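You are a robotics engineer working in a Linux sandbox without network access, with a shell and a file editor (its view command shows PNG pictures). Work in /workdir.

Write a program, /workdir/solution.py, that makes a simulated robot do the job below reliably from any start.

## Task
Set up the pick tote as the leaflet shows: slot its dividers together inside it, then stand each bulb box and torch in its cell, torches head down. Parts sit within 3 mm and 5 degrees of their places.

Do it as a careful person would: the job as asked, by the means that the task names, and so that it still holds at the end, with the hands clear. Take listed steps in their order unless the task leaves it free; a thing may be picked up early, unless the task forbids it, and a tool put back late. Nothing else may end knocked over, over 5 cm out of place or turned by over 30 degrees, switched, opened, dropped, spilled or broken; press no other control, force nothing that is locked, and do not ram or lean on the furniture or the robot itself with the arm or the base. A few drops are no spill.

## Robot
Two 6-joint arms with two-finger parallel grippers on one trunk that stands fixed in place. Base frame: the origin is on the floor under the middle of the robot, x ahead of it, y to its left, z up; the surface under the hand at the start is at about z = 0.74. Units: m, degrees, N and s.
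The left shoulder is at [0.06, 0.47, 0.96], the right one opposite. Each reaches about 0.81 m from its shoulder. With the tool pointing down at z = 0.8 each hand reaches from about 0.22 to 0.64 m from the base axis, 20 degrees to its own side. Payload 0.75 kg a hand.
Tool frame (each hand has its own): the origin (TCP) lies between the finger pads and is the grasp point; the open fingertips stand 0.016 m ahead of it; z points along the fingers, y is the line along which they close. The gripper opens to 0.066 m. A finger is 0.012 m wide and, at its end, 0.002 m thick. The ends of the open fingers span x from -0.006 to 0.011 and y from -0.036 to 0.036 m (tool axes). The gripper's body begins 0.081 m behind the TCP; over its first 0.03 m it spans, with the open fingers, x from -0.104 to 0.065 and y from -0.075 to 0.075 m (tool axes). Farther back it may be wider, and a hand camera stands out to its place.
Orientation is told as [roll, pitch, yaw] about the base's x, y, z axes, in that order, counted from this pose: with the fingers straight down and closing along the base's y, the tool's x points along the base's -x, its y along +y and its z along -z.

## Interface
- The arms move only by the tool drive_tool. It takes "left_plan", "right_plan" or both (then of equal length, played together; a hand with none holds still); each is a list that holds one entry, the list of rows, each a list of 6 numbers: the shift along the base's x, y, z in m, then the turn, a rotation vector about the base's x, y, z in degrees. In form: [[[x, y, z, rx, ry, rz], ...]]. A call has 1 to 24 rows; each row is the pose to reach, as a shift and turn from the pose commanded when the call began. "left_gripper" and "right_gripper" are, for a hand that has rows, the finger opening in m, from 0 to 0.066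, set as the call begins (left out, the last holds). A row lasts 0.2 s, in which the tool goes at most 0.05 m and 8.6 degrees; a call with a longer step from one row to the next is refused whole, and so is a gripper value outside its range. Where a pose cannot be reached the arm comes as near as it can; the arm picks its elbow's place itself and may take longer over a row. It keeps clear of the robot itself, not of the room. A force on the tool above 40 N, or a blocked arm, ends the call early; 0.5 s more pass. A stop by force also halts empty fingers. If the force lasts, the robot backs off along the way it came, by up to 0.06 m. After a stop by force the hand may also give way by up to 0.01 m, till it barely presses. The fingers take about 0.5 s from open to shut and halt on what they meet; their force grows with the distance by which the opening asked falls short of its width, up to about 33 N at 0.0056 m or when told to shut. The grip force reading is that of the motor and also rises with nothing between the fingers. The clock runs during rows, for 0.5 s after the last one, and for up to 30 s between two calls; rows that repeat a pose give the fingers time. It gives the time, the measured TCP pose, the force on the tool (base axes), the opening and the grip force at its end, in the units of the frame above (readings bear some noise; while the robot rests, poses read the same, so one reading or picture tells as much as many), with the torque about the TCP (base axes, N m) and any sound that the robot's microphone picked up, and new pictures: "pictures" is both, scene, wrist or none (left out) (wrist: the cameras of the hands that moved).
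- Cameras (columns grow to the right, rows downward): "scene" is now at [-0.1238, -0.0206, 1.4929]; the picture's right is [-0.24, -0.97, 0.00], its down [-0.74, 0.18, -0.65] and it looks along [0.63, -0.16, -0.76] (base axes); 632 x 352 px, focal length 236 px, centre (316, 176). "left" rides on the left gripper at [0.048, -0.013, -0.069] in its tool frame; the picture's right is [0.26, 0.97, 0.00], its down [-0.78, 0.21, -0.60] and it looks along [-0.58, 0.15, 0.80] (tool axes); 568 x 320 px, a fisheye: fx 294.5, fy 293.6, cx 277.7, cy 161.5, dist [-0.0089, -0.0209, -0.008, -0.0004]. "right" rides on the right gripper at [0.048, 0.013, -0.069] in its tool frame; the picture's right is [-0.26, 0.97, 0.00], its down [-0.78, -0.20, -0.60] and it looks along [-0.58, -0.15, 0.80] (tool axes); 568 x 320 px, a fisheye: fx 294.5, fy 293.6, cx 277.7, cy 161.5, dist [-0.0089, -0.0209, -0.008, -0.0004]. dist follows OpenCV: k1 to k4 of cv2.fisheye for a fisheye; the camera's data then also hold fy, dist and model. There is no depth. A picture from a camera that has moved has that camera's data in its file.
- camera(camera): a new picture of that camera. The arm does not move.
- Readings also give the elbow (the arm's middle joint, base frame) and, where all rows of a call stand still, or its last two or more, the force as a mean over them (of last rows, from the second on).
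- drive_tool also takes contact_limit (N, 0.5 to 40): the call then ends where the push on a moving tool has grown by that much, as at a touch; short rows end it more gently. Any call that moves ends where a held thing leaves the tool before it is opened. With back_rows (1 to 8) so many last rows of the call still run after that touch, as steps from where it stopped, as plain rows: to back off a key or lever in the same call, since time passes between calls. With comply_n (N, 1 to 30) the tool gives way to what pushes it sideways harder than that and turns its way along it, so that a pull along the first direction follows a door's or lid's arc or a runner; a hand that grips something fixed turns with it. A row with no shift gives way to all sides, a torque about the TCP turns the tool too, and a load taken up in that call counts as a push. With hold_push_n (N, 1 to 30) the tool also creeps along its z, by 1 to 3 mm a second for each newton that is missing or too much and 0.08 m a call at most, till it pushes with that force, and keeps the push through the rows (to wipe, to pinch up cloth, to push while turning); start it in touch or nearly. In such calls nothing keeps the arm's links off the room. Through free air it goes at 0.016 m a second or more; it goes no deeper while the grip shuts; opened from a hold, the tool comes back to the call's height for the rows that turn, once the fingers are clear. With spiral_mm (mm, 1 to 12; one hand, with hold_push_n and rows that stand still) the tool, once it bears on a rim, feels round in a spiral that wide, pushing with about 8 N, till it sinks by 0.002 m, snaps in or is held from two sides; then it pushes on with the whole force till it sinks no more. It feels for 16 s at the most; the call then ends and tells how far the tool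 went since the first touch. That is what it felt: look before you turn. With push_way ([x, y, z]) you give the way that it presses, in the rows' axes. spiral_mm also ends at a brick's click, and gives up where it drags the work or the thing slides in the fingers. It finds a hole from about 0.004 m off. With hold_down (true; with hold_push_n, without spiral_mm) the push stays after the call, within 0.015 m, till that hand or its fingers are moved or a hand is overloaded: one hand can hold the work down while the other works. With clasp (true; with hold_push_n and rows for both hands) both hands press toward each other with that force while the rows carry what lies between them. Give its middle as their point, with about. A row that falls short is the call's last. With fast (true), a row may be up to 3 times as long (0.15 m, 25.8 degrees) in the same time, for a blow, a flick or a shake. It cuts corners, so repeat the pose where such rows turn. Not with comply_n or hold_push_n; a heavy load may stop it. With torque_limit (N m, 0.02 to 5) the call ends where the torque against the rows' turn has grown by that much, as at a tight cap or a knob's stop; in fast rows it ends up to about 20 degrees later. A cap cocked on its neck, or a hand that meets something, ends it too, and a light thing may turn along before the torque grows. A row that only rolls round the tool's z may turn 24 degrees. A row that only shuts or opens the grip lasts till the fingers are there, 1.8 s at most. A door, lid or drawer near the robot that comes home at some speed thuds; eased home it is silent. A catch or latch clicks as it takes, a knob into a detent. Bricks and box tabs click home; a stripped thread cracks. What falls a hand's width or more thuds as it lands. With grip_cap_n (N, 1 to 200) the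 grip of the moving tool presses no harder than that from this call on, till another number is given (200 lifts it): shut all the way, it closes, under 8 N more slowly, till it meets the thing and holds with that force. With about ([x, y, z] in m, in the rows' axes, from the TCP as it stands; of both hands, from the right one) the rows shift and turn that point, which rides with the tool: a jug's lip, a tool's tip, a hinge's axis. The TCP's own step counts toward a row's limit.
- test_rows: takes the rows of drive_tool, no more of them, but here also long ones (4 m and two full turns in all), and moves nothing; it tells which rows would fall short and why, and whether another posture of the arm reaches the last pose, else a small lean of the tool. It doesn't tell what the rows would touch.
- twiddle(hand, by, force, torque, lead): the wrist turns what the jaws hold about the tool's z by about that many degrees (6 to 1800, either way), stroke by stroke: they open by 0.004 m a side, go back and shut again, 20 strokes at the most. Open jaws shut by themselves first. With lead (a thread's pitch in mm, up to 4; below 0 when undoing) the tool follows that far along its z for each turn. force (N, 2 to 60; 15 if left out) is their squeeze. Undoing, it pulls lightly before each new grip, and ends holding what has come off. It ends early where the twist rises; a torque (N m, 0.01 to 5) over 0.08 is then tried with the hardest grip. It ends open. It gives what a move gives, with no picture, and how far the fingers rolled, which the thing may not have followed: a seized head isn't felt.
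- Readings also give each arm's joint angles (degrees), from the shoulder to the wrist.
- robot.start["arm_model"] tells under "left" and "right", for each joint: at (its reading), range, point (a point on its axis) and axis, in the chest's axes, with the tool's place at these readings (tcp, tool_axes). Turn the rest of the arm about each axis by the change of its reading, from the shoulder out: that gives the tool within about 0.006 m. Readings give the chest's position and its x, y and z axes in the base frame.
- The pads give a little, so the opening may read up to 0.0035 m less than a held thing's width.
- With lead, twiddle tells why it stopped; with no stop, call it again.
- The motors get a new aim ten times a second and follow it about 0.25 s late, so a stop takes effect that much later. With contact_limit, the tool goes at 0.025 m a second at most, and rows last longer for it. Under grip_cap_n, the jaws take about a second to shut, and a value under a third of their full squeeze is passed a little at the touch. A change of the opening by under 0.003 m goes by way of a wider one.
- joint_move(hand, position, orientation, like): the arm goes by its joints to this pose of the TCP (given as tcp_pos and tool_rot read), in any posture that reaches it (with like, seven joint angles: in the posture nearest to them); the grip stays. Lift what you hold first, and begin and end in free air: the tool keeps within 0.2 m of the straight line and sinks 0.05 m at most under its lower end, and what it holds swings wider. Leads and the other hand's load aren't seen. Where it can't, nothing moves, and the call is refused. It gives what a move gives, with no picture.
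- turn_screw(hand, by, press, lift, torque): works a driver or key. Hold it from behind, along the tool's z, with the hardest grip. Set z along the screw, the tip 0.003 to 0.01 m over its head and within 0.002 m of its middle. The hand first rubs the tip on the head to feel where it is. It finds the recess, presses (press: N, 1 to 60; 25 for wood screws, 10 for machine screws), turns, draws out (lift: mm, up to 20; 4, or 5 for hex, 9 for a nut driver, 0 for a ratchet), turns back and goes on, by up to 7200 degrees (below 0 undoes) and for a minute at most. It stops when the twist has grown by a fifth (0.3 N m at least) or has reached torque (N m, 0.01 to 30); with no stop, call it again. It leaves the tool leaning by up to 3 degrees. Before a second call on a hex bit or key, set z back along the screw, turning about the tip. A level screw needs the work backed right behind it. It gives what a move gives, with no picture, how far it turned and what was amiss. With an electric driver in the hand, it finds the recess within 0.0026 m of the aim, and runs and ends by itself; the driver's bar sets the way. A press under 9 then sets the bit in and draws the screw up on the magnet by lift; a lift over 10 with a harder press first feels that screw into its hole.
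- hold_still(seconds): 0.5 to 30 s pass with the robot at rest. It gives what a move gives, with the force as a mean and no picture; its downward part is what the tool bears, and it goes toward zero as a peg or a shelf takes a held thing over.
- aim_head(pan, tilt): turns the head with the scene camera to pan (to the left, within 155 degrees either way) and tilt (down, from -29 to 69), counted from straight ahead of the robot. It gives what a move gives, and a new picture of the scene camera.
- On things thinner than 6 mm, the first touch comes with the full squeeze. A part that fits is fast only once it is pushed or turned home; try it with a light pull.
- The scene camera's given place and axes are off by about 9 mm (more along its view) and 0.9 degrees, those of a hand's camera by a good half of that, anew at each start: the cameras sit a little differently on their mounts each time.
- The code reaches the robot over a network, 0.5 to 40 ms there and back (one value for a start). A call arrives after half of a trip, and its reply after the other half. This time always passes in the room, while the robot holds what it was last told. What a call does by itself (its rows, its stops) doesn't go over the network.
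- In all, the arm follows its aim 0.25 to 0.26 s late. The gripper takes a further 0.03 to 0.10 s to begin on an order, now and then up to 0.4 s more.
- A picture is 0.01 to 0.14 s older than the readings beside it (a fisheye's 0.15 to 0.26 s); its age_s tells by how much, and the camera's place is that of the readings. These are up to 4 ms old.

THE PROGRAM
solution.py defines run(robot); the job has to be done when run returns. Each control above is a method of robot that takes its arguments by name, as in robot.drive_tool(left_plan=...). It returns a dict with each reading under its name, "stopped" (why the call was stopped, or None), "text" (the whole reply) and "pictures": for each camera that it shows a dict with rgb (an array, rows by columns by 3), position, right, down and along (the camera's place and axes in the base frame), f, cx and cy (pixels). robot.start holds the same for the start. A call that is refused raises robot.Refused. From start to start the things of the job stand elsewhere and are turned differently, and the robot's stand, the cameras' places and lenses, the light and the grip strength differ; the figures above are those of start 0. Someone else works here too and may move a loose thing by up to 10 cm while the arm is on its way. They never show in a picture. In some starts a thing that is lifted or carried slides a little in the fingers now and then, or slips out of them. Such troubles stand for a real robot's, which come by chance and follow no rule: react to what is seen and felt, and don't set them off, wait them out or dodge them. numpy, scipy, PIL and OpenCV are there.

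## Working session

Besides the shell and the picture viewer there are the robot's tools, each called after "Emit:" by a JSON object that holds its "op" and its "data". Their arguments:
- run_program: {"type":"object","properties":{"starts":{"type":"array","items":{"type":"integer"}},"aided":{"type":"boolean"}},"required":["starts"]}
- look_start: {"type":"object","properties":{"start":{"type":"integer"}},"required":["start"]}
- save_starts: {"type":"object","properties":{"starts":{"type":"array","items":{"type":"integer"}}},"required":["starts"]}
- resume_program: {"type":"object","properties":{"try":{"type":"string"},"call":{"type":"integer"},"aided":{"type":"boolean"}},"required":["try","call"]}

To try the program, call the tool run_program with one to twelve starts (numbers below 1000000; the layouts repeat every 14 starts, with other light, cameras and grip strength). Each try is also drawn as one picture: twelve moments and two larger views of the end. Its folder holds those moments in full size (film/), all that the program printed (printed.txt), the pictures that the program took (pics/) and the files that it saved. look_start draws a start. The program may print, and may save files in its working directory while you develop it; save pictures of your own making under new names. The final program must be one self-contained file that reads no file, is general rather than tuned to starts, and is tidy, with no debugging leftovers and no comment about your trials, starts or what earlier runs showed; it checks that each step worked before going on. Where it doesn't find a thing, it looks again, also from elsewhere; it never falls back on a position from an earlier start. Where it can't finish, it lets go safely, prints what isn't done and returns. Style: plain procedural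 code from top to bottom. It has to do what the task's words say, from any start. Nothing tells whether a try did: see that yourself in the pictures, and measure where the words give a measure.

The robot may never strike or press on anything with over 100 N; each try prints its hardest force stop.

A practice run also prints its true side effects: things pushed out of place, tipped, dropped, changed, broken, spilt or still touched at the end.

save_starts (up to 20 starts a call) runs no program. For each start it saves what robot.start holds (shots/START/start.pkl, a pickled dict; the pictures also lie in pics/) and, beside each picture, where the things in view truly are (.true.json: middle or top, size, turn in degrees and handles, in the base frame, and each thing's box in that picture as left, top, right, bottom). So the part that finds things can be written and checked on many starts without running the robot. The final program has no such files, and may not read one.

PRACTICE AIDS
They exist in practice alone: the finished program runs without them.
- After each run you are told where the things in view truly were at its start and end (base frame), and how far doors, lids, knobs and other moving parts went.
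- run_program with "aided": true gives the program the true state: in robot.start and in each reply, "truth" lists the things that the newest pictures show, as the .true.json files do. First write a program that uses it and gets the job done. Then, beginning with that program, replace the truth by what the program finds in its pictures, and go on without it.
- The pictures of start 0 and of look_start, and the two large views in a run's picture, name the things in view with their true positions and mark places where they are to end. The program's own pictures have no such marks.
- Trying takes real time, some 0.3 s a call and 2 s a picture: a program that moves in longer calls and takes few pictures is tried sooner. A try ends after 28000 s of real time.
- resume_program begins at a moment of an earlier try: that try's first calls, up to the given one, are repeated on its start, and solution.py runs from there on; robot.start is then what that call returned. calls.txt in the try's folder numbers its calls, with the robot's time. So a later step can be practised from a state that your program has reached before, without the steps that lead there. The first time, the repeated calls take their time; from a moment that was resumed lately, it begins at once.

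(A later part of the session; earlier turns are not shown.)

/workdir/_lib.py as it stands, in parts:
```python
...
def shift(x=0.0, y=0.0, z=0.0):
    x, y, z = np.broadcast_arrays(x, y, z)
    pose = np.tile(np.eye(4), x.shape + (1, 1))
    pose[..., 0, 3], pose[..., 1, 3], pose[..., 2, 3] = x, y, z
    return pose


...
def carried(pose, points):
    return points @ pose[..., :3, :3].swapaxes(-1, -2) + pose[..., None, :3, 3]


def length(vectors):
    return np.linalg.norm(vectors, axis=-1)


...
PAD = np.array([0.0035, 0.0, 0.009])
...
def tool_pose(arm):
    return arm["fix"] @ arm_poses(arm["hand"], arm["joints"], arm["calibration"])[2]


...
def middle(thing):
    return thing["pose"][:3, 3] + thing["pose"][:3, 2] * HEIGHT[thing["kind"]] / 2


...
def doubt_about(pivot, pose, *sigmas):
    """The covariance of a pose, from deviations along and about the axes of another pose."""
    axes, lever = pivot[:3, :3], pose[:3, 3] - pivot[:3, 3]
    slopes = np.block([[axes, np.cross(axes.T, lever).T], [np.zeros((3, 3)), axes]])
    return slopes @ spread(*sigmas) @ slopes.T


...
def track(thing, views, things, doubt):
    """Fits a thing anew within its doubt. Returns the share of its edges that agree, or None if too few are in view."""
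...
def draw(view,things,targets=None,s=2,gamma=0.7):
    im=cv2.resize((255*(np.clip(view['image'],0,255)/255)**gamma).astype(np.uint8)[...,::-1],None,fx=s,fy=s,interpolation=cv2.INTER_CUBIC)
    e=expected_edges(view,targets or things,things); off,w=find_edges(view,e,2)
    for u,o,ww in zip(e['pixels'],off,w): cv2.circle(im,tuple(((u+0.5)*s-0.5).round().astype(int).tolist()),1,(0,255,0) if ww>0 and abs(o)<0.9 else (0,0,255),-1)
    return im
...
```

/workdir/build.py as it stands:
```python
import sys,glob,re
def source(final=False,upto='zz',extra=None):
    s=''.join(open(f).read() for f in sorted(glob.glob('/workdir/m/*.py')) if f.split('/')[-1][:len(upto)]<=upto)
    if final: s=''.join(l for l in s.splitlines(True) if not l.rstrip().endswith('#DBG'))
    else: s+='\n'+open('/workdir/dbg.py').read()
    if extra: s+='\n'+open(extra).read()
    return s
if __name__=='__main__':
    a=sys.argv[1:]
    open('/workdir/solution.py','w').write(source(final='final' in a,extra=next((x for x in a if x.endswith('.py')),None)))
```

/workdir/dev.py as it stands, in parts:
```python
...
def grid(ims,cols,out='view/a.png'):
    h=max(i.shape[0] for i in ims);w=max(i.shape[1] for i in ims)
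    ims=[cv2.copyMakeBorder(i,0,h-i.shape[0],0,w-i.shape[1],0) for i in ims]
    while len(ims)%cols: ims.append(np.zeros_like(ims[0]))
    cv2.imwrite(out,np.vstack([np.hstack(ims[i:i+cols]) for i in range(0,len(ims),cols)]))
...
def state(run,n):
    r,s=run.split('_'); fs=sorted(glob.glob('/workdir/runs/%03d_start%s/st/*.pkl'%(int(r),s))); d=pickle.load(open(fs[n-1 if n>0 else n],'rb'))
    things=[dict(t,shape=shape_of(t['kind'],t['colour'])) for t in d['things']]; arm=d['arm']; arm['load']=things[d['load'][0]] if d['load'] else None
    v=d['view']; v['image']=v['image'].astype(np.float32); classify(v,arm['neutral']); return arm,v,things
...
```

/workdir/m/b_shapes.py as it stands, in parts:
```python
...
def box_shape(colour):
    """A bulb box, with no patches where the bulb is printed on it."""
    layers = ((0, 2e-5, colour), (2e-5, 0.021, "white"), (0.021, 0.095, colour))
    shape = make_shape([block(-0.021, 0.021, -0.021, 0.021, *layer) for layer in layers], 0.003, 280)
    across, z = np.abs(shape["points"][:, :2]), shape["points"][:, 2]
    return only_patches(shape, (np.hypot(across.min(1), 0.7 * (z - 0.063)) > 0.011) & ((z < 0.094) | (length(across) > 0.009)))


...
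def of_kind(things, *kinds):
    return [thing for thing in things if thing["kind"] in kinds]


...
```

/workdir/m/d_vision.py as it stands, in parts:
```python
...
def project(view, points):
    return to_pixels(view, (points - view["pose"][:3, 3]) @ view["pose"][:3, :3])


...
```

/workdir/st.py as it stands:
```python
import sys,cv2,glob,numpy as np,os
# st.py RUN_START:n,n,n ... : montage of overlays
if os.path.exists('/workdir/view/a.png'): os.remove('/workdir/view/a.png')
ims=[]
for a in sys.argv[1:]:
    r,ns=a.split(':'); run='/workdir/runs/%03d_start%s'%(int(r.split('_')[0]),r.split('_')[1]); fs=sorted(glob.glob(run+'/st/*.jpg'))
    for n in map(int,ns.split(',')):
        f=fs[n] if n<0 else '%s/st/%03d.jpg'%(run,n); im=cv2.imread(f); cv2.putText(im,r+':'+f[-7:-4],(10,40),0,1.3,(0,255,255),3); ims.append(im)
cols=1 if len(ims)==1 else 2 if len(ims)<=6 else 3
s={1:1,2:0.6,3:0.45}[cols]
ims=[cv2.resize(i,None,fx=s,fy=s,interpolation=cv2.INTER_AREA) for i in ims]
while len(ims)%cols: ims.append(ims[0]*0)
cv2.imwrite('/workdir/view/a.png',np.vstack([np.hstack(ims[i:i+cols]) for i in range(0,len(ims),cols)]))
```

```bash
cd /workdir; grep -A12 "PID" /tmp/top.txt | cut -c1-100; for s in 0 1 2 5 12 13; do echo == $s; grep "EMPTY\|PLAN\|DONE\|CHECK.*[1-9]\.\|STOP\|put:\|^The\|^Not" runs/015_start$s/dbg.txt | sed 's/PLAN //; s/bulb box//; s/divider//' | awk '/^DONE/{print " -> " substr($0,6); next} {printf "%s%s", (p?"":""), $0; if ($0 !~ /tilt/) print ""}' | cut -c1-140; done
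```

```text
== 0
EMPTY 0.0
long  [ 0.35 -0.07  0.75] lean 0 right cost 0.0 tilt 7 -> None True misfit 0.07
short  [0.46 0.13 0.75] lean 0 left cost 1.9 tilt 16 -> None False misfit 9.00
short  [0.39 0.13 0.75] lean 0 right cost 1.3 tilt 32 -> None True misfit 0.14
short  [0.54 0.13 0.75] lean 0 left cost 0.8 tilt 32 -> None True misfit 0.22
short  [ 0.35 -0.07  0.75] lean 0 right cost 0.0 tilt 7 -> None True misfit 0.21
orange  [0.39 0.27 0.75] lean 0 left cost 1.9 tilt 0 -> None False misfit 9.00
blue  [0.33 0.18 0.75] lean 0 left cost 0.7 tilt 35 -> None True misfit 0.57
purple  [ 0.61 -0.3   0.75] lean 17 right cost 0.4 tilt 6 -> None True misfit 0.68
blue  [ 0.38 -0.25  0.75] lean 0 right cost 0.3 tilt 23 -> None True misfit 0.34
orange  [0.35 0.02 0.75] lean 0 right cost 0.1 tilt 11 -> None True misfit 0.21
green torch [ 0.4  -0.51  0.77] lean 95 right cost 1.1 tilt 47 -> it is not where it was False misfit 9.00
The green torch: it is not where it was.
green torch [ 0.4  -0.52  0.76] lean 93 right cost 1.1 tilt 45 -> None True misfit 0.52
red torch [ 0.57 -0.18  0.75] lean 0 right cost 0.3 tilt 23 -> None True misfit 0.11
green torch [ 0.46 -0.32  0.75] lean 0 right cost 0.0 tilt 0 -> None True misfit 0.94
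green torch [ 0.45 -0.1   0.75] lean 0 right cost 0.0 tilt 0 -> None True misfit 0.73
red torch [ 0.49 -0.39  0.75] lean 0 right cost 0.0 tilt 0 -> None True misfit 0.10
CHECK red torch False misfit 1.07
red torch [ 0.44 -0.16  0.75] lean 0 right cost 0.0 tilt 0 -> None True misfit 1.05
red torch [ 0.45 -0.16  0.75] lean 0 right cost 0.0 tilt 0 -> None True misfit 0.51
The tote is set up.
== 1
EMPTY 0.0
long  [ 0.28 -0.09  0.75] lean 0 right cost 0.0 tilt 0 -> None True misfit 0.34
short  [0.4  0.11 0.75] lean 0 right cost 1.3 tilt 32 -> None True misfit 0.08
short  [0.32 0.11 0.75] lean 0 right cost 0.4 tilt 24 -> None True misfit 0.09
short  [0.47 0.11 0.75] lean 0 left cost 0.3 tilt 16 -> None True misfit 0.21
orange  [0.47 0.29 0.75] lean 0 left cost 1.7 tilt 47 -> None True misfit 0.13
blue  [0.31 0.25 0.75] lean 0 left cost 0.2 tilt 11 -> None True misfit 0.09
blue  [ 0.36 -0.35  0.75] lean 0 right cost 0.1 tilt 11 -> None True misfit 0.27
purple  [ 0.4  -0.44  0.75] lean 0 right cost 0.0 tilt 0 -> None True misfit 0.23
green torch [ 0.54 -0.14  0.76] lean 76 right cost 3.9 tilt 28 -> None False misfit 9.00
green torch [ 0.27 -0.03  0.77] lean 94 left cost 1.4 tilt 46 -> None True misfit 0.70
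red torch [ 0.33 -0.46  0.75] lean 0 right cost 0.1 tilt 11 -> None True misfit 0.55
green torch [ 0.48 -0.32  0.75] lean 0 right cost 0.0 tilt 0 -> None True misfit 0.27
red torch [ 0.51 -0.48  0.75] lean 0 right cost 0.0 tilt 0 -> None True misfit 1.02
red torch [ 0.37 -0.18  0.75] lean 0 right cost 0.0 tilt 0 -> None True misfit 0.43
CHECK purple  False misfit 1.39
purple  [ 0.43 -0.17  0.75] lean 0 right cost 0.8 tilt 0 -> None True misfit 0.28
The tote is set up.
== 2
EMPTY 0.0
long  [0.37 0.03 0.75] lean 0 left cost 0.1 tilt 16 -> None True misfit 0.16
short  [0.48 0.24 0.75] lean 0 left cost 1.0 tilt 32 -> None True misfit 0.08
short  [0.56 0.24 0.75] lean 0 left cost 0.1 tilt 16 -> None True misfit 0.04
short  [0.41 0.24 0.75] lean 0 left cost 0.0 tilt 0 -> None True misfit 0.09
blue  [ 0.49 -0.41  0.76] lean 89 right cost 2.7 tilt 29 -> None False misfit 9.00
blue  [0.52 0.47 0.76] lean 89 left cost 1.0 tilt 41 -> None True misfit 0.65
orange  [0.35 0.33 0.75] lean 0 left cost 0.7 tilt 35 -> None True misfit 0.30
purple  [ 0.48 -0.27  0.75] lean 0 right cost 0.2 tilt 11 -> None True misfit 0.30
blue  [0.37 0.1  0.75] lean 0 left cost 0.1 tilt 11 -> None True misfit 0.24
red torch [ 0.65 -0.11  0.74] lean 0 right cost 1.0 tilt 36 -> it is not where it was put True misfit 0.00
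The red torch: it is not where it was put.
green torch [ 0.64 -0.25  0.74] lean 0 right cost 0.4 tilt 24  put: the tote was moved
 -> it is not where it was put True misfit 0.00
The green torch: it is not where it was put.
green torch [0.46 0.06 0.8 ] lean 77 right cost 2.1 tilt 32 -> it is not where it was False misfit 9.00
The green torch: it is not where it was.
green torch [0.46 0.08 0.79] lean 77 right cost 5.5 tilt 28 -> None False misfit 9.00
green torch [ 0.44 -0.19  0.77] lean 93 right cost 1.1 tilt 45  put: the tote was moved
 -> None True misfit 0.19
green torch [ 0.41 -0.28  0.75] lean 0 right cost 0.5 tilt 23 -> None True misfit 0.55
red torch [0.45 0.1  0.76] lean 34 left cost 0.9 tilt 39 -> it is not where it was False misfit 9.00
The red torch: it is not where it was.
red torch [ 0.33 -0.27  0.75] lean 0 right cost 0.0 tilt 0 -> None True misfit 0.53
red torch [0.45 0.11 0.75] lean 0 left cost 0.0 tilt 0 -> None True misfit 0.46
CHECK blue  False misfit 1.64
CHECK orange  False misfit 1.00
CHECK purple  False misfit 1.59
CHECK red torch False misfit 1.21
orange  [ 0.51 -0.01  0.75] lean 0 left cost 2.1 tilt 24 -> None False misfit 9.00
orange  [ 0.27 -0.    0.74] lean 0 right cost 0.8 tilt 23  put: it doesn't go in
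 -> it is not where it was put False misfit 9.00
The orange : it is not where it was put.
orange  [ 0.37 -0.16  0.77] lean 90 right cost 5.9 tilt 0 -> None False misfit 9.00
orange  [ 0.34 -0.3   0.77] lean 88 right cost 3.4 tilt 40 -> None False misfit 9.00
orange  [ 0.37 -0.1   0.75] lean 0 right cost 0.9 tilt 23  put: the tote was moved
 -> None True misfit 0.60
purple  [ 0.51 -0.07  0.75] lean 0 right cost 0.8 tilt 11 -> None True misfit 0.22
blue  [0.51 0.11 0.75] lean 0 left cost 0.3 tilt 24 -> None True misfit 0.56
red torch [0.44 0.1  0.75] lean 0 left cost 0.0 tilt 0 -> it is not where it was False misfit 6.50
The red torch: it is not where it was.
red torch [0.45 0.09 0.75] lean 0 left cost 0.0 tilt 0 -> None True misfit 0.11
CHECK blue  False misfit 2.10
CHECK blue  False misfit 1.27
blue  [0.51 0.09 0.75] lean 0 left cost 2.7 tilt 12 -> None False misfit 9.00
blue  [0.51 0.04 0.75] lean 0 left cost 1.1 tilt 24 -> None True misfit 0.25
blue  [0.27 0.   0.74] lean 0 left cost 0.5 tilt 11 -> None True misfit 0.20
The tote is set up.
== 5
EMPTY 0.0
long  [ 0.29 -0.11  0.75] lean 0 right cost 0.0 tilt 0 -> None True misfit 0.04
short  [0.48 0.1  0.75] lean 0 right cost 1.6 tilt 32 -> None True misfit 0.08
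short  [0.41 0.1  0.75] lean 0 right cost 0.3 tilt 24 -> None True misfit 0.16
short  [0.33 0.1  0.75] lean 0 right cost 0.0 tilt 7 -> None True misfit 0.14
orange  [0.59 0.22 0.74] lean 0 left cost 1.9 tilt 12 -> None False misfit 9.00
purple  [ 0.38 -0.54  0.76] lean 89 right cost 1.5 tilt 29 -> None True misfit 0.97
blue  [0.43 0.22 0.75] lean 0 left cost 0.7 tilt 35 -> None True misfit 0.33
blue  [ 0.46 -0.29  0.75] lean 0 right cost 0.0 tilt 0 -> None True misfit 1.62
blue  [ 0.45 -0.08  0.75] lean 0 right cost 0.0 tilt 0 -> None True misfit 0.72
purple  [ 0.44 -0.19  0.75] lean 0 right cost 0.0 tilt 0 -> None True misfit 0.78
orange  [0.29 0.   0.75] lean 0 right cost 0.0 tilt 0 -> None True misfit 0.55
purple  [ 0.45 -0.19  0.75] lean 0 right cost 0.0 tilt 0 -> None True misfit 0.66
red torch [ 0.29 -0.55  0.76] lean 94 right cost 1.2 tilt 47 -> None True misfit 0.55
green torch [ 0.54 -0.17  0.75] lean 0 right cost 0.0 tilt 0 -> None True misfit 1.33
red torch [ 0.3  -0.36  0.75] lean 0 right cost 0.0 tilt 0 -> None True misfit 0.33
green torch [ 0.4  -0.45  0.75] lean 0 right cost 0.0 tilt 0 -> None True misfit 0.22
green torch [ 0.39 -0.08  0.75] lean 0 right cost 0.0 tilt 0 -> None True misfit 0.48
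CHECK blue  False misfit 1.47
CHECK purple  False misfit 1.68
purple  [ 0.45 -0.19  0.75] lean 0 right cost 0.8 tilt 0 -> None True misfit 0.43
blue  [ 0.45 -0.08  0.75] lean 0 right cost 0.8 tilt 0 -> None True misfit 0.08
The tote is set up.
== 12
EMPTY 0.0
long  [0.39 0.08 0.75] lean 0 left cost 0.2 tilt 16 -> None True misfit 0.03
short  [0.5  0.28 0.75] lean 0 left cost 0.6 tilt 24 -> None True misfit 0.05
short  [0.58 0.28 0.75] lean 0 left cost 0.1 tilt 7 -> None True misfit 0.18
short  [0.43 0.28 0.75] lean 0 left cost 0.0 tilt 0 -> None True misfit 0.06
blue  [ 0.63 -0.08  0.75] lean 0 right cost 3.0 tilt 36 -> None False misfit 9.00
orange  [0.67 0.18 0.74] lean 0 left cost 0.8 tilt 36 -> None True misfit 0.46
blue  [ 0.29 -0.    0.74] lean 0 left cost 0.3 tilt 23 -> None True misfit 0.25
blue  [0.58 0.38 0.75] lean 0 left cost 0.1 tilt 11 -> None True misfit 0.07
red torch [ 0.5  -0.23  0.75] lean 0 right cost 1.8 tilt 0 -> None False misfit 9.00
red torch [ 0.43 -0.37  0.76] lean 92 right cost 1.1 tilt 44 -> None True misfit 0.56
green torch [ 0.62 -0.19  0.75] lean 0 right cost 0.9 tilt 36 -> None True misfit 0.35
green torch [ 0.37 -0.1   0.75] lean 0 left cost 0.3 tilt 24 -> None True misfit 1.10
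green torch [0.49 0.1  0.75] lean 0 left cost 0.1 tilt 12 -> None True misfit 0.15
red torch [ 0.29 -0.    0.74] lean 0 left cost 0.0 tilt 0 -> None True misfit 0.07
Not in place: purple .
== 13
EMPTY 0.0
long  [ 0.36 -0.09  0.75] lean 0 right cost 0.0 tilt 0 -> None True misfit 0.44
short  [0.55 0.11 0.75] lean 0 left cost 1.9 tilt 16 -> None False misfit 9.00
short  [0.4  0.11 0.75] lean 0 right cost 0.9 tilt 24 -> None True misfit 0.12
short  [0.48 0.11 0.75] lean 0 left cost 0.8 tilt 32 -> None True misfit 0.10
short  [ 0.36 -0.09  0.75] lean 0 right cost 0.0 tilt 0 -> None True misfit 0.17
orange  [0.64 0.17 0.76] lean 89 left cost 5.6 tilt 24 -> None False misfit 9.00
orange  [0.47 0.36 0.76] lean 89 left cost 2.7 tilt 41 -> None False misfit 9.00
blue  [0.33 0.16 0.75] lean 0 left cost 0.7 tilt 23 -> None True misfit 0.41
blue  [ 0.41 -0.38  0.75] lean 0 right cost 0.3 tilt 23 -> None True misfit 0.07
orange  [0.37 0.   0.75] lean 0 right cost 0.1 tilt 11 -> None True misfit 0.17
purple  [ 0.37 -0.47  0.75] lean 0 right cost 0.0 tilt 0 -> None True misfit 0.26
red torch [ 0.59 -0.09  0.75] lean 0 right cost 0.4 tilt 23 -> None True misfit 0.34
green torch [ 0.65 -0.22  0.74] lean 0 right cost 0.3 tilt 24 -> None True misfit 1.00
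green torch [ 0.46 -0.06  0.75] lean 0 right cost 0.1 tilt 11 -> None True misfit 0.26
red torch [ 0.63 -0.37  0.74] lean 0 right cost 0.1 tilt 0 -> None True misfit 0.73
green torch [ 0.33 -0.4   0.75] lean 0 right cost 0.0 tilt 0 -> None True misfit 0.42
The tote is set up.
```

```bash
cd /workdir; cat /tmp/top.txt | head -20; awk '/PLAN red torch \[ 0.65/,/DONE/' runs/015_start2/dbg.txt | cut -c1-140 | head -80
```

```text
   60 root     -51   0       0      0      0 S   0.0   0.0   0:00.00 irq/25-AC+
   61 root      20   0       0      0      0 S   0.0   0.0   0:00.00 hwrng
   62 root       0 -20       0      0      0 I   0.0   0.0   0:00.00 kworker/R+
   64 root       0 -20       0      0      0 I   0.0   0.0   0:00.00 kworker/R+
   65 root       0 -20       0      0      0 I   0.0   0.0   0:00.00 kworker/R+
   66 root       0 -20       0      0      0 I   0.0   0.0   0:00.00 kworker/R+
   67 root       0 -20       0      0      0 I   0.0   0.0   0:00.00 kworker/R+
   68 root       0 -20       0      0      0 I   0.0   0.0   0:00.00 kworker/R+
  352 root       0 -20       0      0      0 I   0.0   0.0   0:00.08 kworker/1+
  355 root       0 -20       0      0      0 I   0.0   0.0   0:00.00 kworker/R+
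  365 root      20   0       0      0      0 S   0.0   0.0   0:00.00 jbd2/vdb-8
  366 root       0 -20       0      0      0 I   0.0   0.0   0:00.00 kworker/R+
  369 root       0 -20       0      0      0 I   0.0   0.0   0:00.02 kworker/0+
  443 root      20   0    1396   1144   1044 S   0.0   0.0   0:02.01 memfd:sea+
  444 agent     20   0    6000   5080   3808 S   0.0   0.1   0:00.34 bash
 2860 root      20   0       0      0      0 I   0.0   0.0   0:00.07 kworker/u+
 3084 root      20   0       0      0      0 I   0.0   0.0   0:00.49 kworker/0+
 3451 root      20   0       0      0      0 I   0.0   0.0   0:00.03 kworker/u+
 3549 root      20   0       0      0      0 I   0.0   0.0   0:00.00 kworker/u+
 3550 root      20   0       0      0      0 I   0.0   0.0   0:00.00 kworker/0+
PLAN red torch [ 0.65 -0.11  0.74] lean 0 right cost 1.0 tilt 36
  look 74 right t=656 [31. 36. 68.  3. 41. -4.] w 0.0660
   anchor right blur 2.7 [(43, 43)] [ 0.05 -0.    0.01 -0.   -0.02 -0.03] True
   tote 1/1 [ 0.8  0.   0.   0.   0.  -0.4]
      track red 37/41 [ 0.7 -0.8  0.3 -0.2 -0.6 -0. ]
  look 75 right t=659 [30. 39. 72.  5. 36. -6.] w 0.0450
   anchor right blur 2.7 [(59, 59)] [ 0.01  0.01  0.11  0.02 -0.05  0.  ] True
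   tote 8/8 [ 0.9  0.   0.  -0.   0.  -0.4]
      track red 99/114 [-2.8 -1.1  0.8 -0.3  1.  -0.3]
      settle 0.68 [ 0.01  0.14 -0.56 -0.05  0.66  0.06]
      settle 2.03 [-0.11  0.23 -0.49 -0.23  0.4   0.03]
      settle 0.75 [-0.09 -0.14  0.36  0.34 -0.25 -0.13]
   gripped 0.0258 27.1 [ 0.8  0.3  0.4 -0.2 -0.1 -0. ]
  look 76 right t=672 [33. 45. 39. -5. 63.  9.] w 0.0258
      track red 39/82 [-4.  -1.4  0.3 -0.8  2.3 -0. ]
      track red 42/82 [-1.6  0.4  0.4  0.7  0.   0. ]
      track red 39/82 [-3.9 -1.4  0.2 -0.8  2.3 -0. ]
      track red 44/82 [-1.6  0.4  0.4  0.7  0.1  0. ]
      track red 39/85 [-0.3  0.2 -1.4  0.5 -0.5  0. ]
      track red 48/83 [ 1.6  1.  -2.2  1.1 -1.8  0.1]
      track red 36/82 [-2.7 -0.5 -0.  -0.1  1.1  0. ]
   anchor right blur 2.7 [(0, 0)] [0. 0. 0. 0. 0. 0.] False
   tote 0/0 [ 0.7  0.   0.  -0.  -0.  -0.4]
  look 77 right t=677 [56. 50. 25.  2. 87. -2.] w 0.0258
      track red 37/73 [-1.  -0.5  1.4 -0.   0.3 -0.1]
      track red 23/77 [ 2.2  3.   1.7  1.5 -1.1  0. ]
      track red 44/65 [-0.5  1.2 -2.4  1.9 -0.6 -0.2]
      track red 39/67 [-1.   0.6 -1.5  1.4 -0.2 -0.2]
      track red 39/71 [-1.8 -1.9  3.3 -1.6  1.3 -0. ]
      track red 39/71 [-1.8 -1.9  3.4 -1.6  1.3 -0. ]
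      track red 39/71 [-1.8 -1.9  3.4 -1.6  1.3 -0. ]
   anchor right blur 2.7 [(172, 198)] [-0.12 -0.13  0.04  0.04  0.02  0.  ] True
   tote 80/97 [ 0.9  0.1  0.   0.  -0.  -0.4]
      settle 2.26 [-0.05  1.51 -1.98  0.2   0.92 -0.24]
  look 78 right t=682 [56. 62. 20.  1. 67. -2.] w 0.0258
      track red 41/68 [-0.2 -0.2  0.5  0.  -0.  -0. ]
      track red 42/82 [-2.1 -3.   5.1 -2.8  1.9 -0.1]
      track red 34/70 [ 1.   1.7  0.1  1.6 -1.   0. ]
      track red 42/68 [ 1.6  2.1  0.4  1.9 -1.4  0. ]
      track red 40/69 [-0.6 -0.7  1.2 -0.2  0.1 -0. ]
      track red 44/71 [ 1.   1.3  0.5  1.1 -0.9  0. ]
      track red 42/68 [-0.2 -0.2  0.6  0.  -0.  -0. ]
   anchor right blur 2.7 [(86, 96)] [-0.01 -0.21 -0.06 -0.06 -0.   -0.01] True
   tote 7/10 [ 0.6  0.1 -0.  -0.   0.  -0.3]
    steer [ 0.2 -0.5  6.5  0.3 -0.4 -0.2] 2.6
  look 79 right t=685 [56. 62. 24.  2. 64. -3.] w 0.0258
      track red 33/69 [ 1.   1.2  0.7  0.3 -0.4 -0. ]
      track red 37/79 [-0.8 -0.9  5.4 -1.3  0.9 -0. ]
      track red 37/76 [ 0.2  0.6  3.6 -0.   0.1  0. ]
      track red 35/72 [ 0.9  1.8 -0.5  1.3 -0.7 -0. ]
      track red 31/65 [ 1.5  1.9  0.2  0.9 -0.8 -0. ]
      track red 32/69 [ 0.9  1.1  0.7  0.2 -0.3 -0. ]
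      track red 32/66 [ 1.5  1.9  0.2  0.9 -0.8 -0. ]
   anchor right blur 2.7 [(134, 147)] [ 0.18  0.25 -0.33  0.03  0.02  0.06] True
   tote 46/54 [ 0.9  0.1  0.   0.   0.  -0.5]
    lowered 0.04 [-1.6  0.3 -4.3  0.8 -0.3  0.4] [-6.5, -8.5, -0.2]
  look 80 right t=690 [56. 65. 24.  1. 61. -2.] w 0.0258
      track red 38/71 [ 1.7  2.2 -0.2  0.6 -0.7 -0. ]
      track red 38/73 [ 0.4  0.2  0.7 -0.9  0.3 -0. ]
      track red 41/73 [ 1.4  1.7  0.2  0.4 -0.5 -0. ]
      track red 36/69 [ 3.1  4.1 -1.6  1.9 -1.5  0. ]
      track red 38/73 [ 1.7  2.1 -0.2  0.7 -0.7 -0. ]
      track red 40/73 [ 1.4  1.7  0.1  0.4 -0.5 -0. ]
      track red 36/69 [ 3.1  4.1 -1.6  1.9 -1.5  0. ]
   anchor right blur 2.7 [(182, 197)] [ 0.29 -0.15  0.01 -0.    0.01 -0.03] True
   tote 92/101 [ 0.9  0.1  0.   0.   0.  -0.4]
    lowered 0.0035 [ 3.7  5.3  7.2  1.4 -0.9 -0.2] [-0.8, 0.2, 1.0]
      settle 37.05 [-0.05  1.59 -9.92 -0.11  1.98 -0.31]
      settle 37.07 [-0.07 -0.41 -5.83  0.11 -0.39  0.13]
      settle 37.89 [ 0.04 -1.91 -2.33  0.06 -2.7   0.02]
      settle 41.25 [ 0.14  0.44 -8.27 -0.07  0.49 -0.07]
      settle 40.12 [  0.02   1.46 -10.36   0.19   1.97  -0.05]
  look 81 right t=710 [56. 67. 18.  1. 74. -2.] w 0.0258
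      track red 14/55 [-0.8 -1.4 -0.5 -0.6  0.3  0. ]
      track red 16/75 [ 7.8 14.  -1.9  7.4 -4.1 -0. ]
      track red 10/71 [ 6.5 12.  -0.6  5.6 -3.  -0.1]
      track red 10/54 [ 0.3  0.7 -2.2  1.  -0.5 -0. ]
      track red 10/57 [-1.1 -2.   0.6 -0.6  0.3  0. ]
      track red 14/55 [-0.8 -1.4 -0.5 -0.6  0.3  0. ]
      track red 11/67 [ 3.1  5.6 -1.8  3.6 -2.   0. ]
```

```bash
cd /workdir; for s in 0 1 2 5 12 13; do ls -l --time-style=full-iso runs/015_start$s/dbg.txt | awk '{print $7}'; done | paste -s; grep -n "PLAN\|  look" runs/015_start13/dbg.txt | awk '/PLAN/{getline n; split(n,a," "); print a[3], $0}' | cut -c1-100 | tail -9; grep -c "  look" runs/015_start13/dbg.txt
```

```text
02:17:06.200672939	02:13:00.817911646	02:42:38.592604121	02:17:27.700671973	02:11:53.540686980	02:13:54.720681538
65 392:PLAN blue bulb box [0.33 0.16 0.75] lean 0 left cost 0.7 tilt 23
73 434:PLAN blue bulb box [ 0.41 -0.38  0.75] lean 0 right cost 0.3 tilt 23
81 477:PLAN orange bulb box [0.37 0.   0.75] lean 0 right cost 0.1 tilt 11
89 526:PLAN purple bulb box [ 0.37 -0.47  0.75] lean 0 right cost 0.0 tilt 0
101 626:PLAN red torch [ 0.59 -0.09  0.75] lean 0 right cost 0.4 tilt 23
109 674:PLAN green torch [ 0.65 -0.22  0.74] lean 0 right cost 0.3 tilt 24
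117 741:PLAN green torch [ 0.46 -0.06  0.75] lean 0 right cost 0.1 tilt 11
127 822:PLAN red torch [ 0.63 -0.37  0.74] lean 0 right cost 0.1 tilt 0
138 939:PLAN green torch [ 0.33 -0.4   0.75] lean 0 right cost 0.0 tilt 0
148
```

```bash
cd /workdir; python3 st.py 15_13:128,130,136,137,146,148
```

```text
(no output)
```

View /workdir/view/a.png

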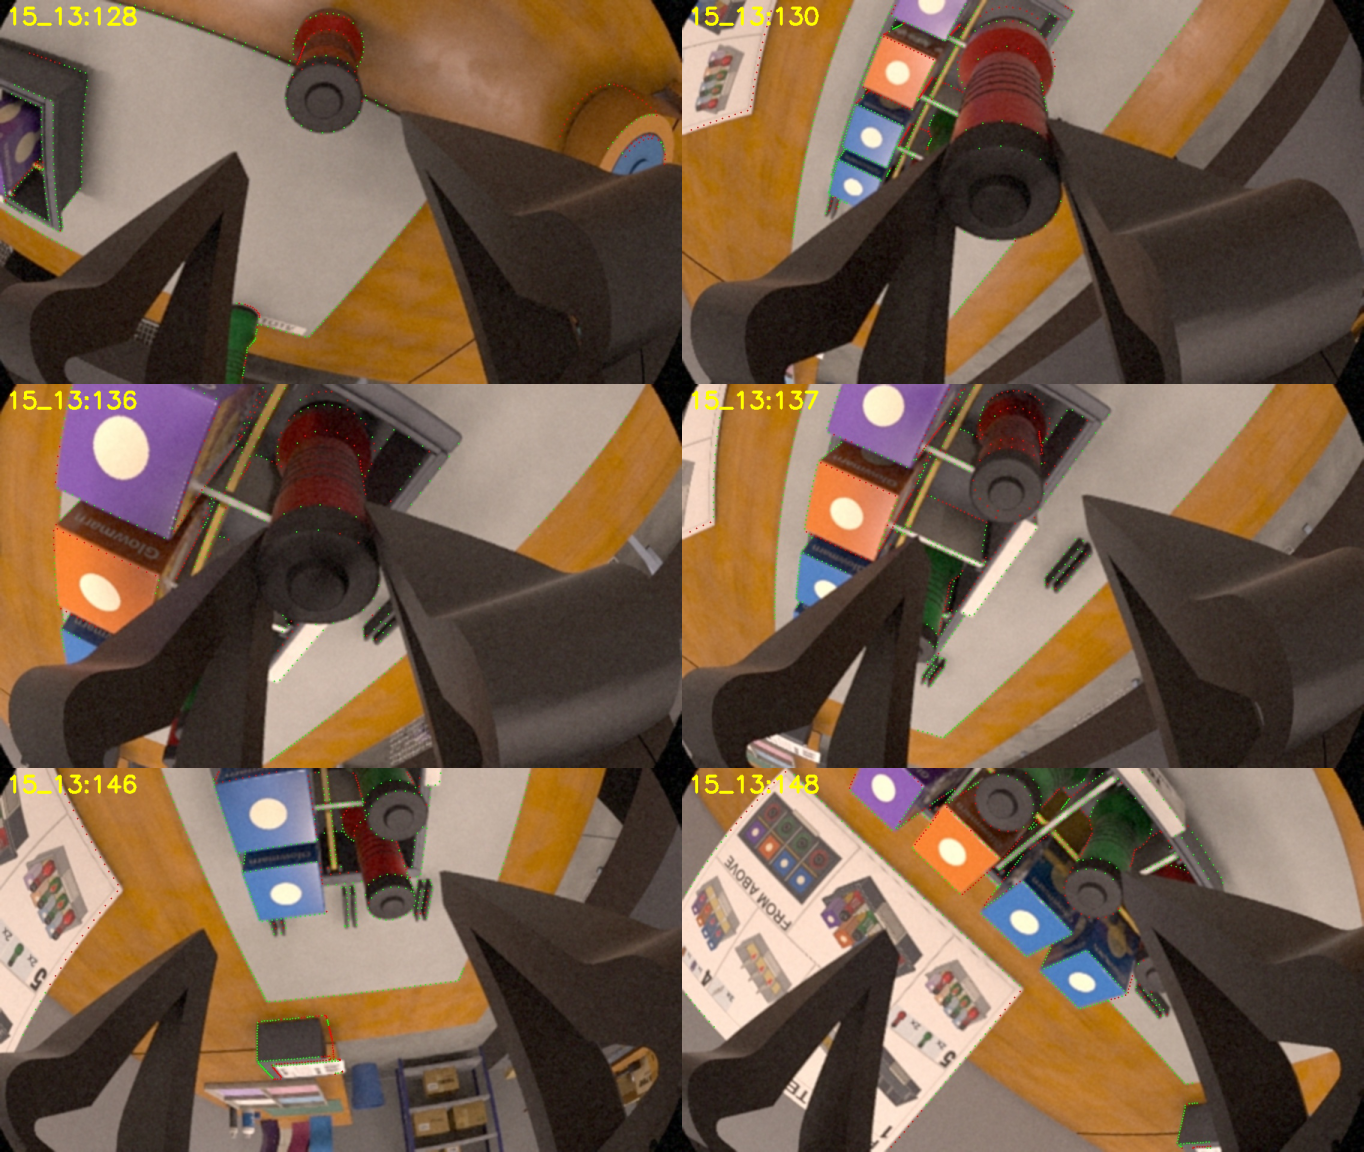

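```bash
cd /workdir; cat > t14.py <<'EOF'
from dev import *
# t14.py run:n[:kind] ... zoomed crops round the load / a thing with edge dots
ims=[]
for a in sys.argv[1:]:
    run,n=a.split(':')[:2]; arm,v,T=state(run,int(n)); th=arm['load']
    if th is None: th=min(of_kind(T,'box','torch'),key=lambda t:length(middle(t)-tool_pose(arm)[:3,3]))
    else: track(th,[v],T,doubt_about(tool_pose(arm)@shift(*PAD),th['pose'],3,0.4,3,0.8,5,0.8))
    im=draw(v,T,[th],s=3,gamma=0.5); p=project(v,carried(th['pose'],th['shape']['corners']))*3
    c=np.clip((p.min(0)+p.max(0))/2,[230,330],[1704-230,960-330]).astype(int); ims.append(im[c[1]-330:c[1]+330,c[0]-230:c[0]+230])
grid(ims,3)
EOF
OMP_NUM_THREADS=1 python3 t14.py 15_13:130 15_13:136 15_2:76 15_2:78 15_13:141 15_13:104 | tail -0
```

```text
Exception ignored on flushing sys.stdout:
BrokenPipeError: [Errno 32] Broken pipe
```

View /workdir/view/a.png

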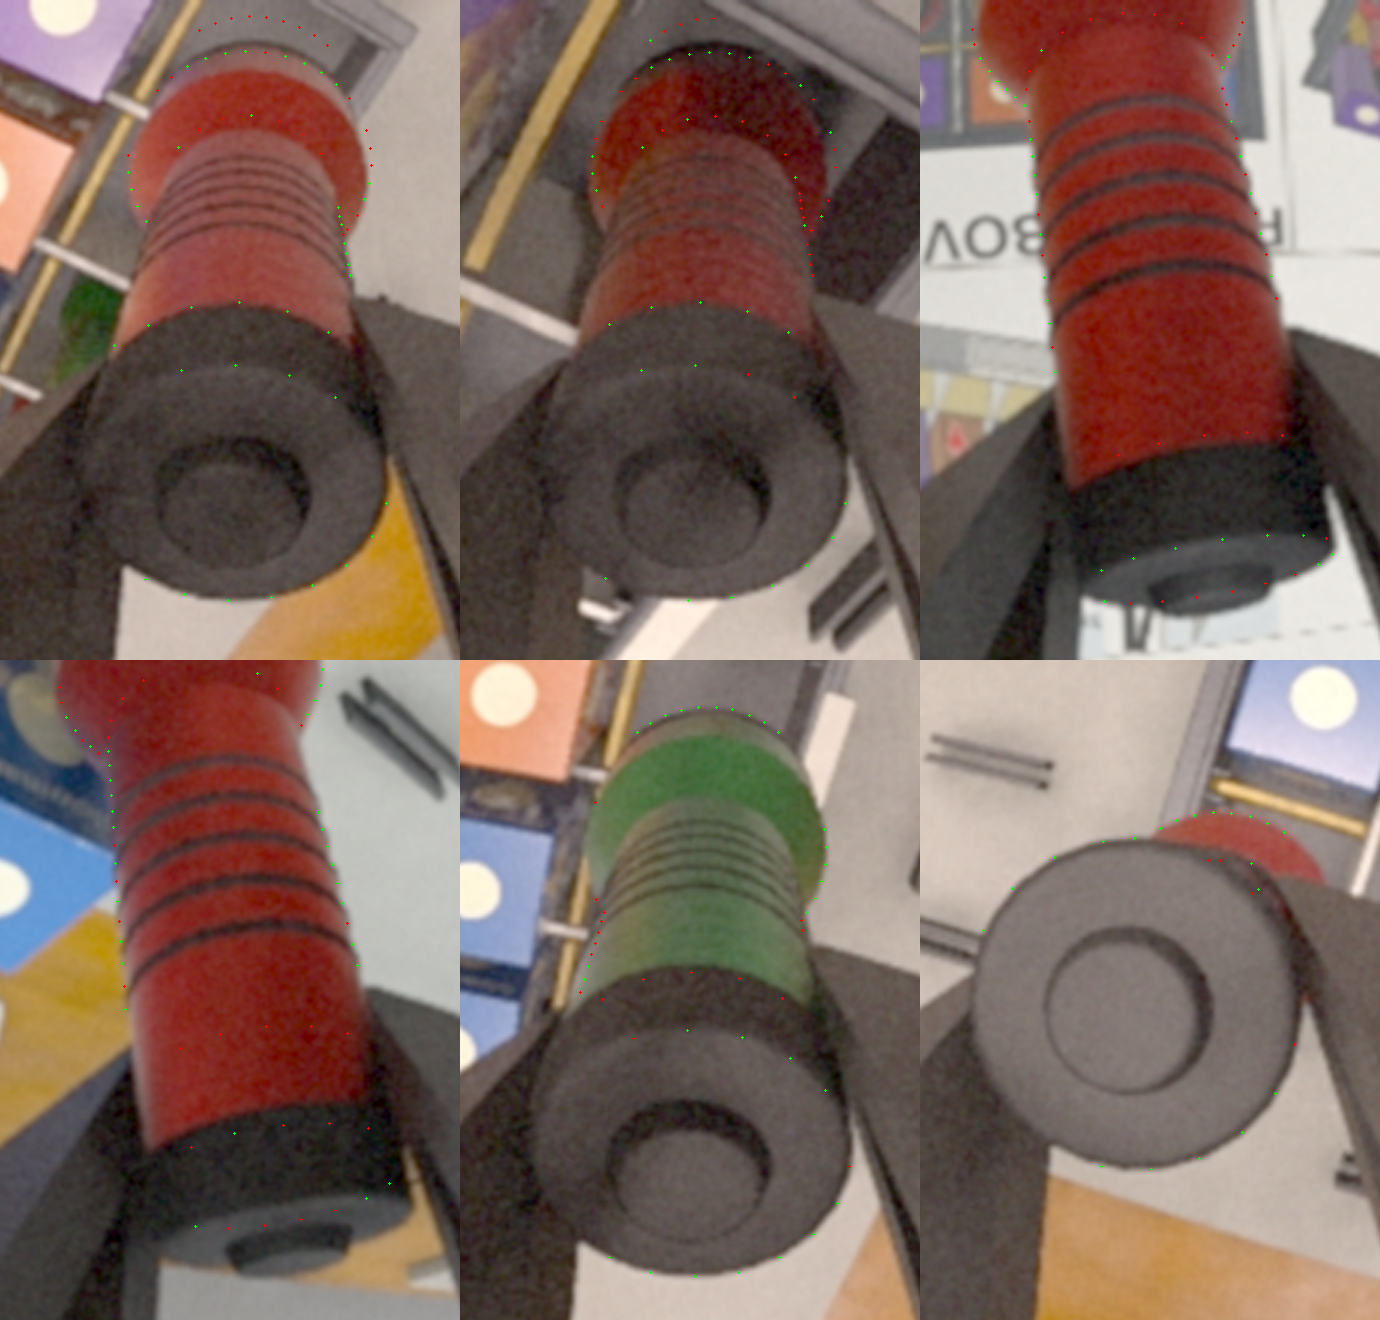

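```bash
cd /workdir; ls runs/015_start5; awk '/PLAN blue bulb box \[ 0.46/,/DONE/' runs/015_start5/dbg.txt | grep -v settle | cut -c1-110; python3 st.py 15_5:$(awk '/PLAN blue bulb box \[ 0.46/,/DONE/' runs/015_start5/dbg.txt | grep "  look" | awk '{print $2}' | sed -n '2p;3p;x;$!d' | paste -sd, | sed 's/,$//' | cut -d, -f1,2),$(awk '/PLAN blue bulb box \[ 0.46/,/DONE/' runs/015_start5/dbg.txt | grep "  look" | awk '{print $2}' | tail -2 | paste -sd,)
```

```text
calls.txt
dbg.txt
film
film.png
pics
printed.txt
servo.pkl
solution.py
st
PLAN blue bulb box [ 0.46 -0.29  0.75] lean 0 right cost 0.0 tilt 0
  look 63 right t=557 [19. 18. 92.  6. 70. 21.] w 0.0659
   anchor right blur 2.6 [(151, 167)] [-0.5  -0.31  0.28 -0.02 -0.1   0.09] True
   tote 79/94 [ 0.1 -0.6 -0.  -0.  -0.   0.2]
      track blue 46/94 [-0.   0.1 -0.3  0.1 -0.2 -0.4]
      track blue 46/94 [-0.   0.1 -0.3  0.1 -0.2 -0.4]
      track blue 52/96 [-0.5 -0.2 -0.8 -0.1  0.4 -0.4]
      track blue 46/94 [-0.   0.1 -0.3  0.1 -0.2 -0.4]
      track blue 46/93 [ 0.   0.1 -0.3  0.1 -0.2 -0.4]
      track blue 46/93 [ 0.   0.1 -0.3  0.1 -0.2 -0.4]
      track blue 46/94 [-0.   0.1 -0.3  0.1 -0.2 -0.4]
  look 64 right t=560 [20. 20. 95.  6. 66. 21.] w 0.0619
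   anchor right blur 2.6 [(116, 132)] [-0.06 -0.12 -0.21  0.1  -0.04 -0.08] True
   tote 59/77 [ 0.2 -0.6  0.  -0.  -0.   0.3]
      track blue 134/231 [ 0.3 -1.  -1.1 -0.5  0.3  0. ]
      track blue 103/236 [ 4.3  0.3 -0.6  0.3 -2.6  0.1]
      track blue 129/231 [ 0.3 -1.  -1.1 -0.5  0.3 -0. ]
      track blue 130/231 [ 0.3 -1.  -1.1 -0.5  0.3 -0. ]
      track blue 77/182 [-4.2 -0.9 -0.5 -0.5  0.1 -0. ]
      track blue 82/241 [ 3.4  0.1 -0.4  0.1 -0.5  0.1]
      track blue 134/231 [ 0.3 -1.  -1.1 -0.5  0.3  0. ]
   gripped 0.0409 27.8 [-1.   0.6 -1.2  0.2  0.2  0.5]
  look 65 right t=572 [19. 15. 83.  6. 84. 21.] w 0.0409
      track blue 105/116 [ 0.3 -0.1 -0.6 -0.1  0.2 -0.3]
   anchor right blur 2.6 [(163, 182)] [-0.12 -0.01  0.27 -0.01 -0.03  0.07] True
   tote 101/120 [ 0.3 -0.6  0.   0.  -0.   0.2]
  look 66 right t=579 [ 42.  40.  40.   6. 101. -47.] w 0.0409
      track blue 140/159 [-0.1 -0.1  0.2 -0.   0.1 -0.2]
   anchor right blur 2.6 [(158, 171)] [ 0.18  0.11 -0.02 -0.02 -0.01 -0.04] True
   tote 108/121 [ 0.4 -0.5  0.   0.  -0.   0.4]
  look 67 right t=583 [ 42.  39.  60.   6.  80. -48.] w 0.0409
      track blue 149/167 [ 0.3 -0.  -0.  -0.  -0.2 -0.1]
   anchor right blur 2.5 [(221, 250)] [ 0.04  0.08 -0.06 -0.03  0.01  0.1 ] True
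   tote 118/140 [ 0.4 -0.5  0.   0.  -0.   0.3]
    steer [-1.3  0.9  0.7  0.1 -0.1  0.7] 2.1
  look 68 right t=586 [ 41.  40.  62.   6.  78. -47.] w 0.0409
      track blue 140/159 [ 0.2  0.1 -0.2  0.  -0.1 -0. ]
   anchor right blur 2.5 [(242, 277)] [ 0.08  0.05  0.   -0.    0.01 -0.03] True
   tote 119/145 [ 0.4 -0.6  0.   0.  -0.   0.3]
    lowered 0.04 [ 0.6  0.9  0.2  0.3 -0.1 -0.2] [0.7, 0.0, 1.9]
  look 69 right t=590 [ 41.  43.  65.   6.  73. -48.] w 0.0409
      track blue 64/120 [-0.  -0.1  0.1  0.   0.  -0. ]
      track blue 64/120 [-0.  -0.1  0.1  0.   0.  -0. ]
      track blue 66/165 [-0.   9.8  1.2  7.8  0.1  0.1]
      track blue 74/159 [-0.8 16.5  4.  10.   0.4  0.1]
      track blue 50/166 [-0.4 12.9 -0.6  7.3  0.2  0. ]
      track blue 50/166 [ 0.3  9.5  1.7  3.7 -0.2 -0.1]
      track blue 98/166 [ 0.4  5.8 -1.2  3.3 -0.3  0.1]
   anchor right blur 2.5 [(216, 258)] [ 0.08  0.16  0.08 -0.07 -0.04  0.02] True
   tote 130/164 [ 0.4 -0.6  0.   0.  -0.   0.3]
    lowered 0.0035 [ 0.4  5.9 -2.2  3.2 -0.3  0.4] [0.8, -0.4, 2.0]
  look 70 right t=594 [ 42.  44.  61.   4.  77. -46.] w 0.0409
      track blue 61/80 [ 0.  -5.5  1.5 -3.2  0.  -0.1]
   anchor right blur 2.5 [(236, 283)] [-0.02 -0.12  0.04  0.05  0.05 -0.02] True
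   tote 157/195 [ 0.4 -0.6  0.   0.  -0.   0.3]
    steer [-0.5 -5.5  1.8 -3.   0.1 -0.1] 5.7
  look 71 right t=597 [ 41.  43.  64.   6.  73. -47.] w 0.0409
      track blue 64/118 [ 0.   0.2 -0.   0.1 -0.  -0.1]
      track blue 64/118 [ 0.   0.2 -0.   0.1 -0.  -0.1]
      track blue 31/120 [-0.2  1.4 -0.7  2.7  0.1 -0.2]
      track blue 64/118 [ 0.   0.2 -0.   0.1 -0.  -0.1]
      track blue 64/118 [ 0.   0.2 -0.   0.1 -0.  -0.1]
      track blue 109/165 [ 0.3  5.8 -1.2  3.3 -0.2 -0.1]
      track blue 74/162 [-0.6  5.1  2.4  2.7  0.3  0.1]
   anchor right blur 2.5 [(217, 254)] [-0.09  0.19  0.   -0.02  0.04  0.04] True
   tote 129/160 [ 0.4 -0.6  0.   0.  -0.   0.3]
    steer [-0.9  6.3 -2.8  3.2  0.1 -0.1] 6.6
  look 72 right t=600 [ 42.  45.  61.   4.  77. -46.] w 0.0409
      track blue 60/76 [-0.1 -5.7  1.6 -3.3  0.1  0.1]
   anchor right blur 2.5 [(229, 280)] [ 0.18  0.37 -0.06  0.05  0.01  0.01] True
   tote 151/195 [ 0.4 -0.6  0.1  0.  -0.   0.3]
    steer [-0.2 -5.9  1.  -3.4  0.1 -0.2] 6.0
  look 73 right t=603 [ 41.  43.  65.   6.  73. -48.] w 0.0409
      track blue 53/108 [-0.1  0.1 -0.1  0.   0.1 -0.1]
      track blue 53/108 [-0.1  0.1 -0.1  0.   0.1 -0.1]
      track blue 106/165 [-0.1  5.  -1.   3.   0.   0.2]
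      track blue 53/108 [-0.1  0.1 -0.1  0.   0.1 -0.1]
      track blue 105/165 [-0.1  5.  -1.   3.   0.   0.2]
      track blue 53/108 [-0.1  0.1 -0.1  0.   0.1 -0.1]
      track blue 26/124 [-0.1  2.7 -0.5  3.5 -0.   0.1]
   anchor right blur 2.5 [(219, 261)] [ 0.01  0.12 -0.04 -0.09 -0.06 -0.06] True
   tote 130/165 [ 0.4 -0.6  0.1  0.  -0.   0.2]
    steer [-0.9  4.6 -1.5  2.8 -0.   0.4] 4.9
    down [ 1.  -0.  -0.7  0.2 -0.1  0.1]
  look 74 right t=611 [ 42.  42.  54.   4.  86. -46.] w 0.0619
   anchor right blur 2.5 [(339, 401)] [-0.21 -0.45 -0.39  0.01  0.07  0.05] True
   tote 192/239 [ 0.4 -0.6  0.1  0.  -0.   0.1]
      track blue 48/100 [ 0.3  0.2 -0.5  2.4 -0.4  0.1]
      track blue 62/85 [ 0.3 -5.  -1.6 -0.6 -0.3 -0.2]
DONE None True misfit 1.62
```

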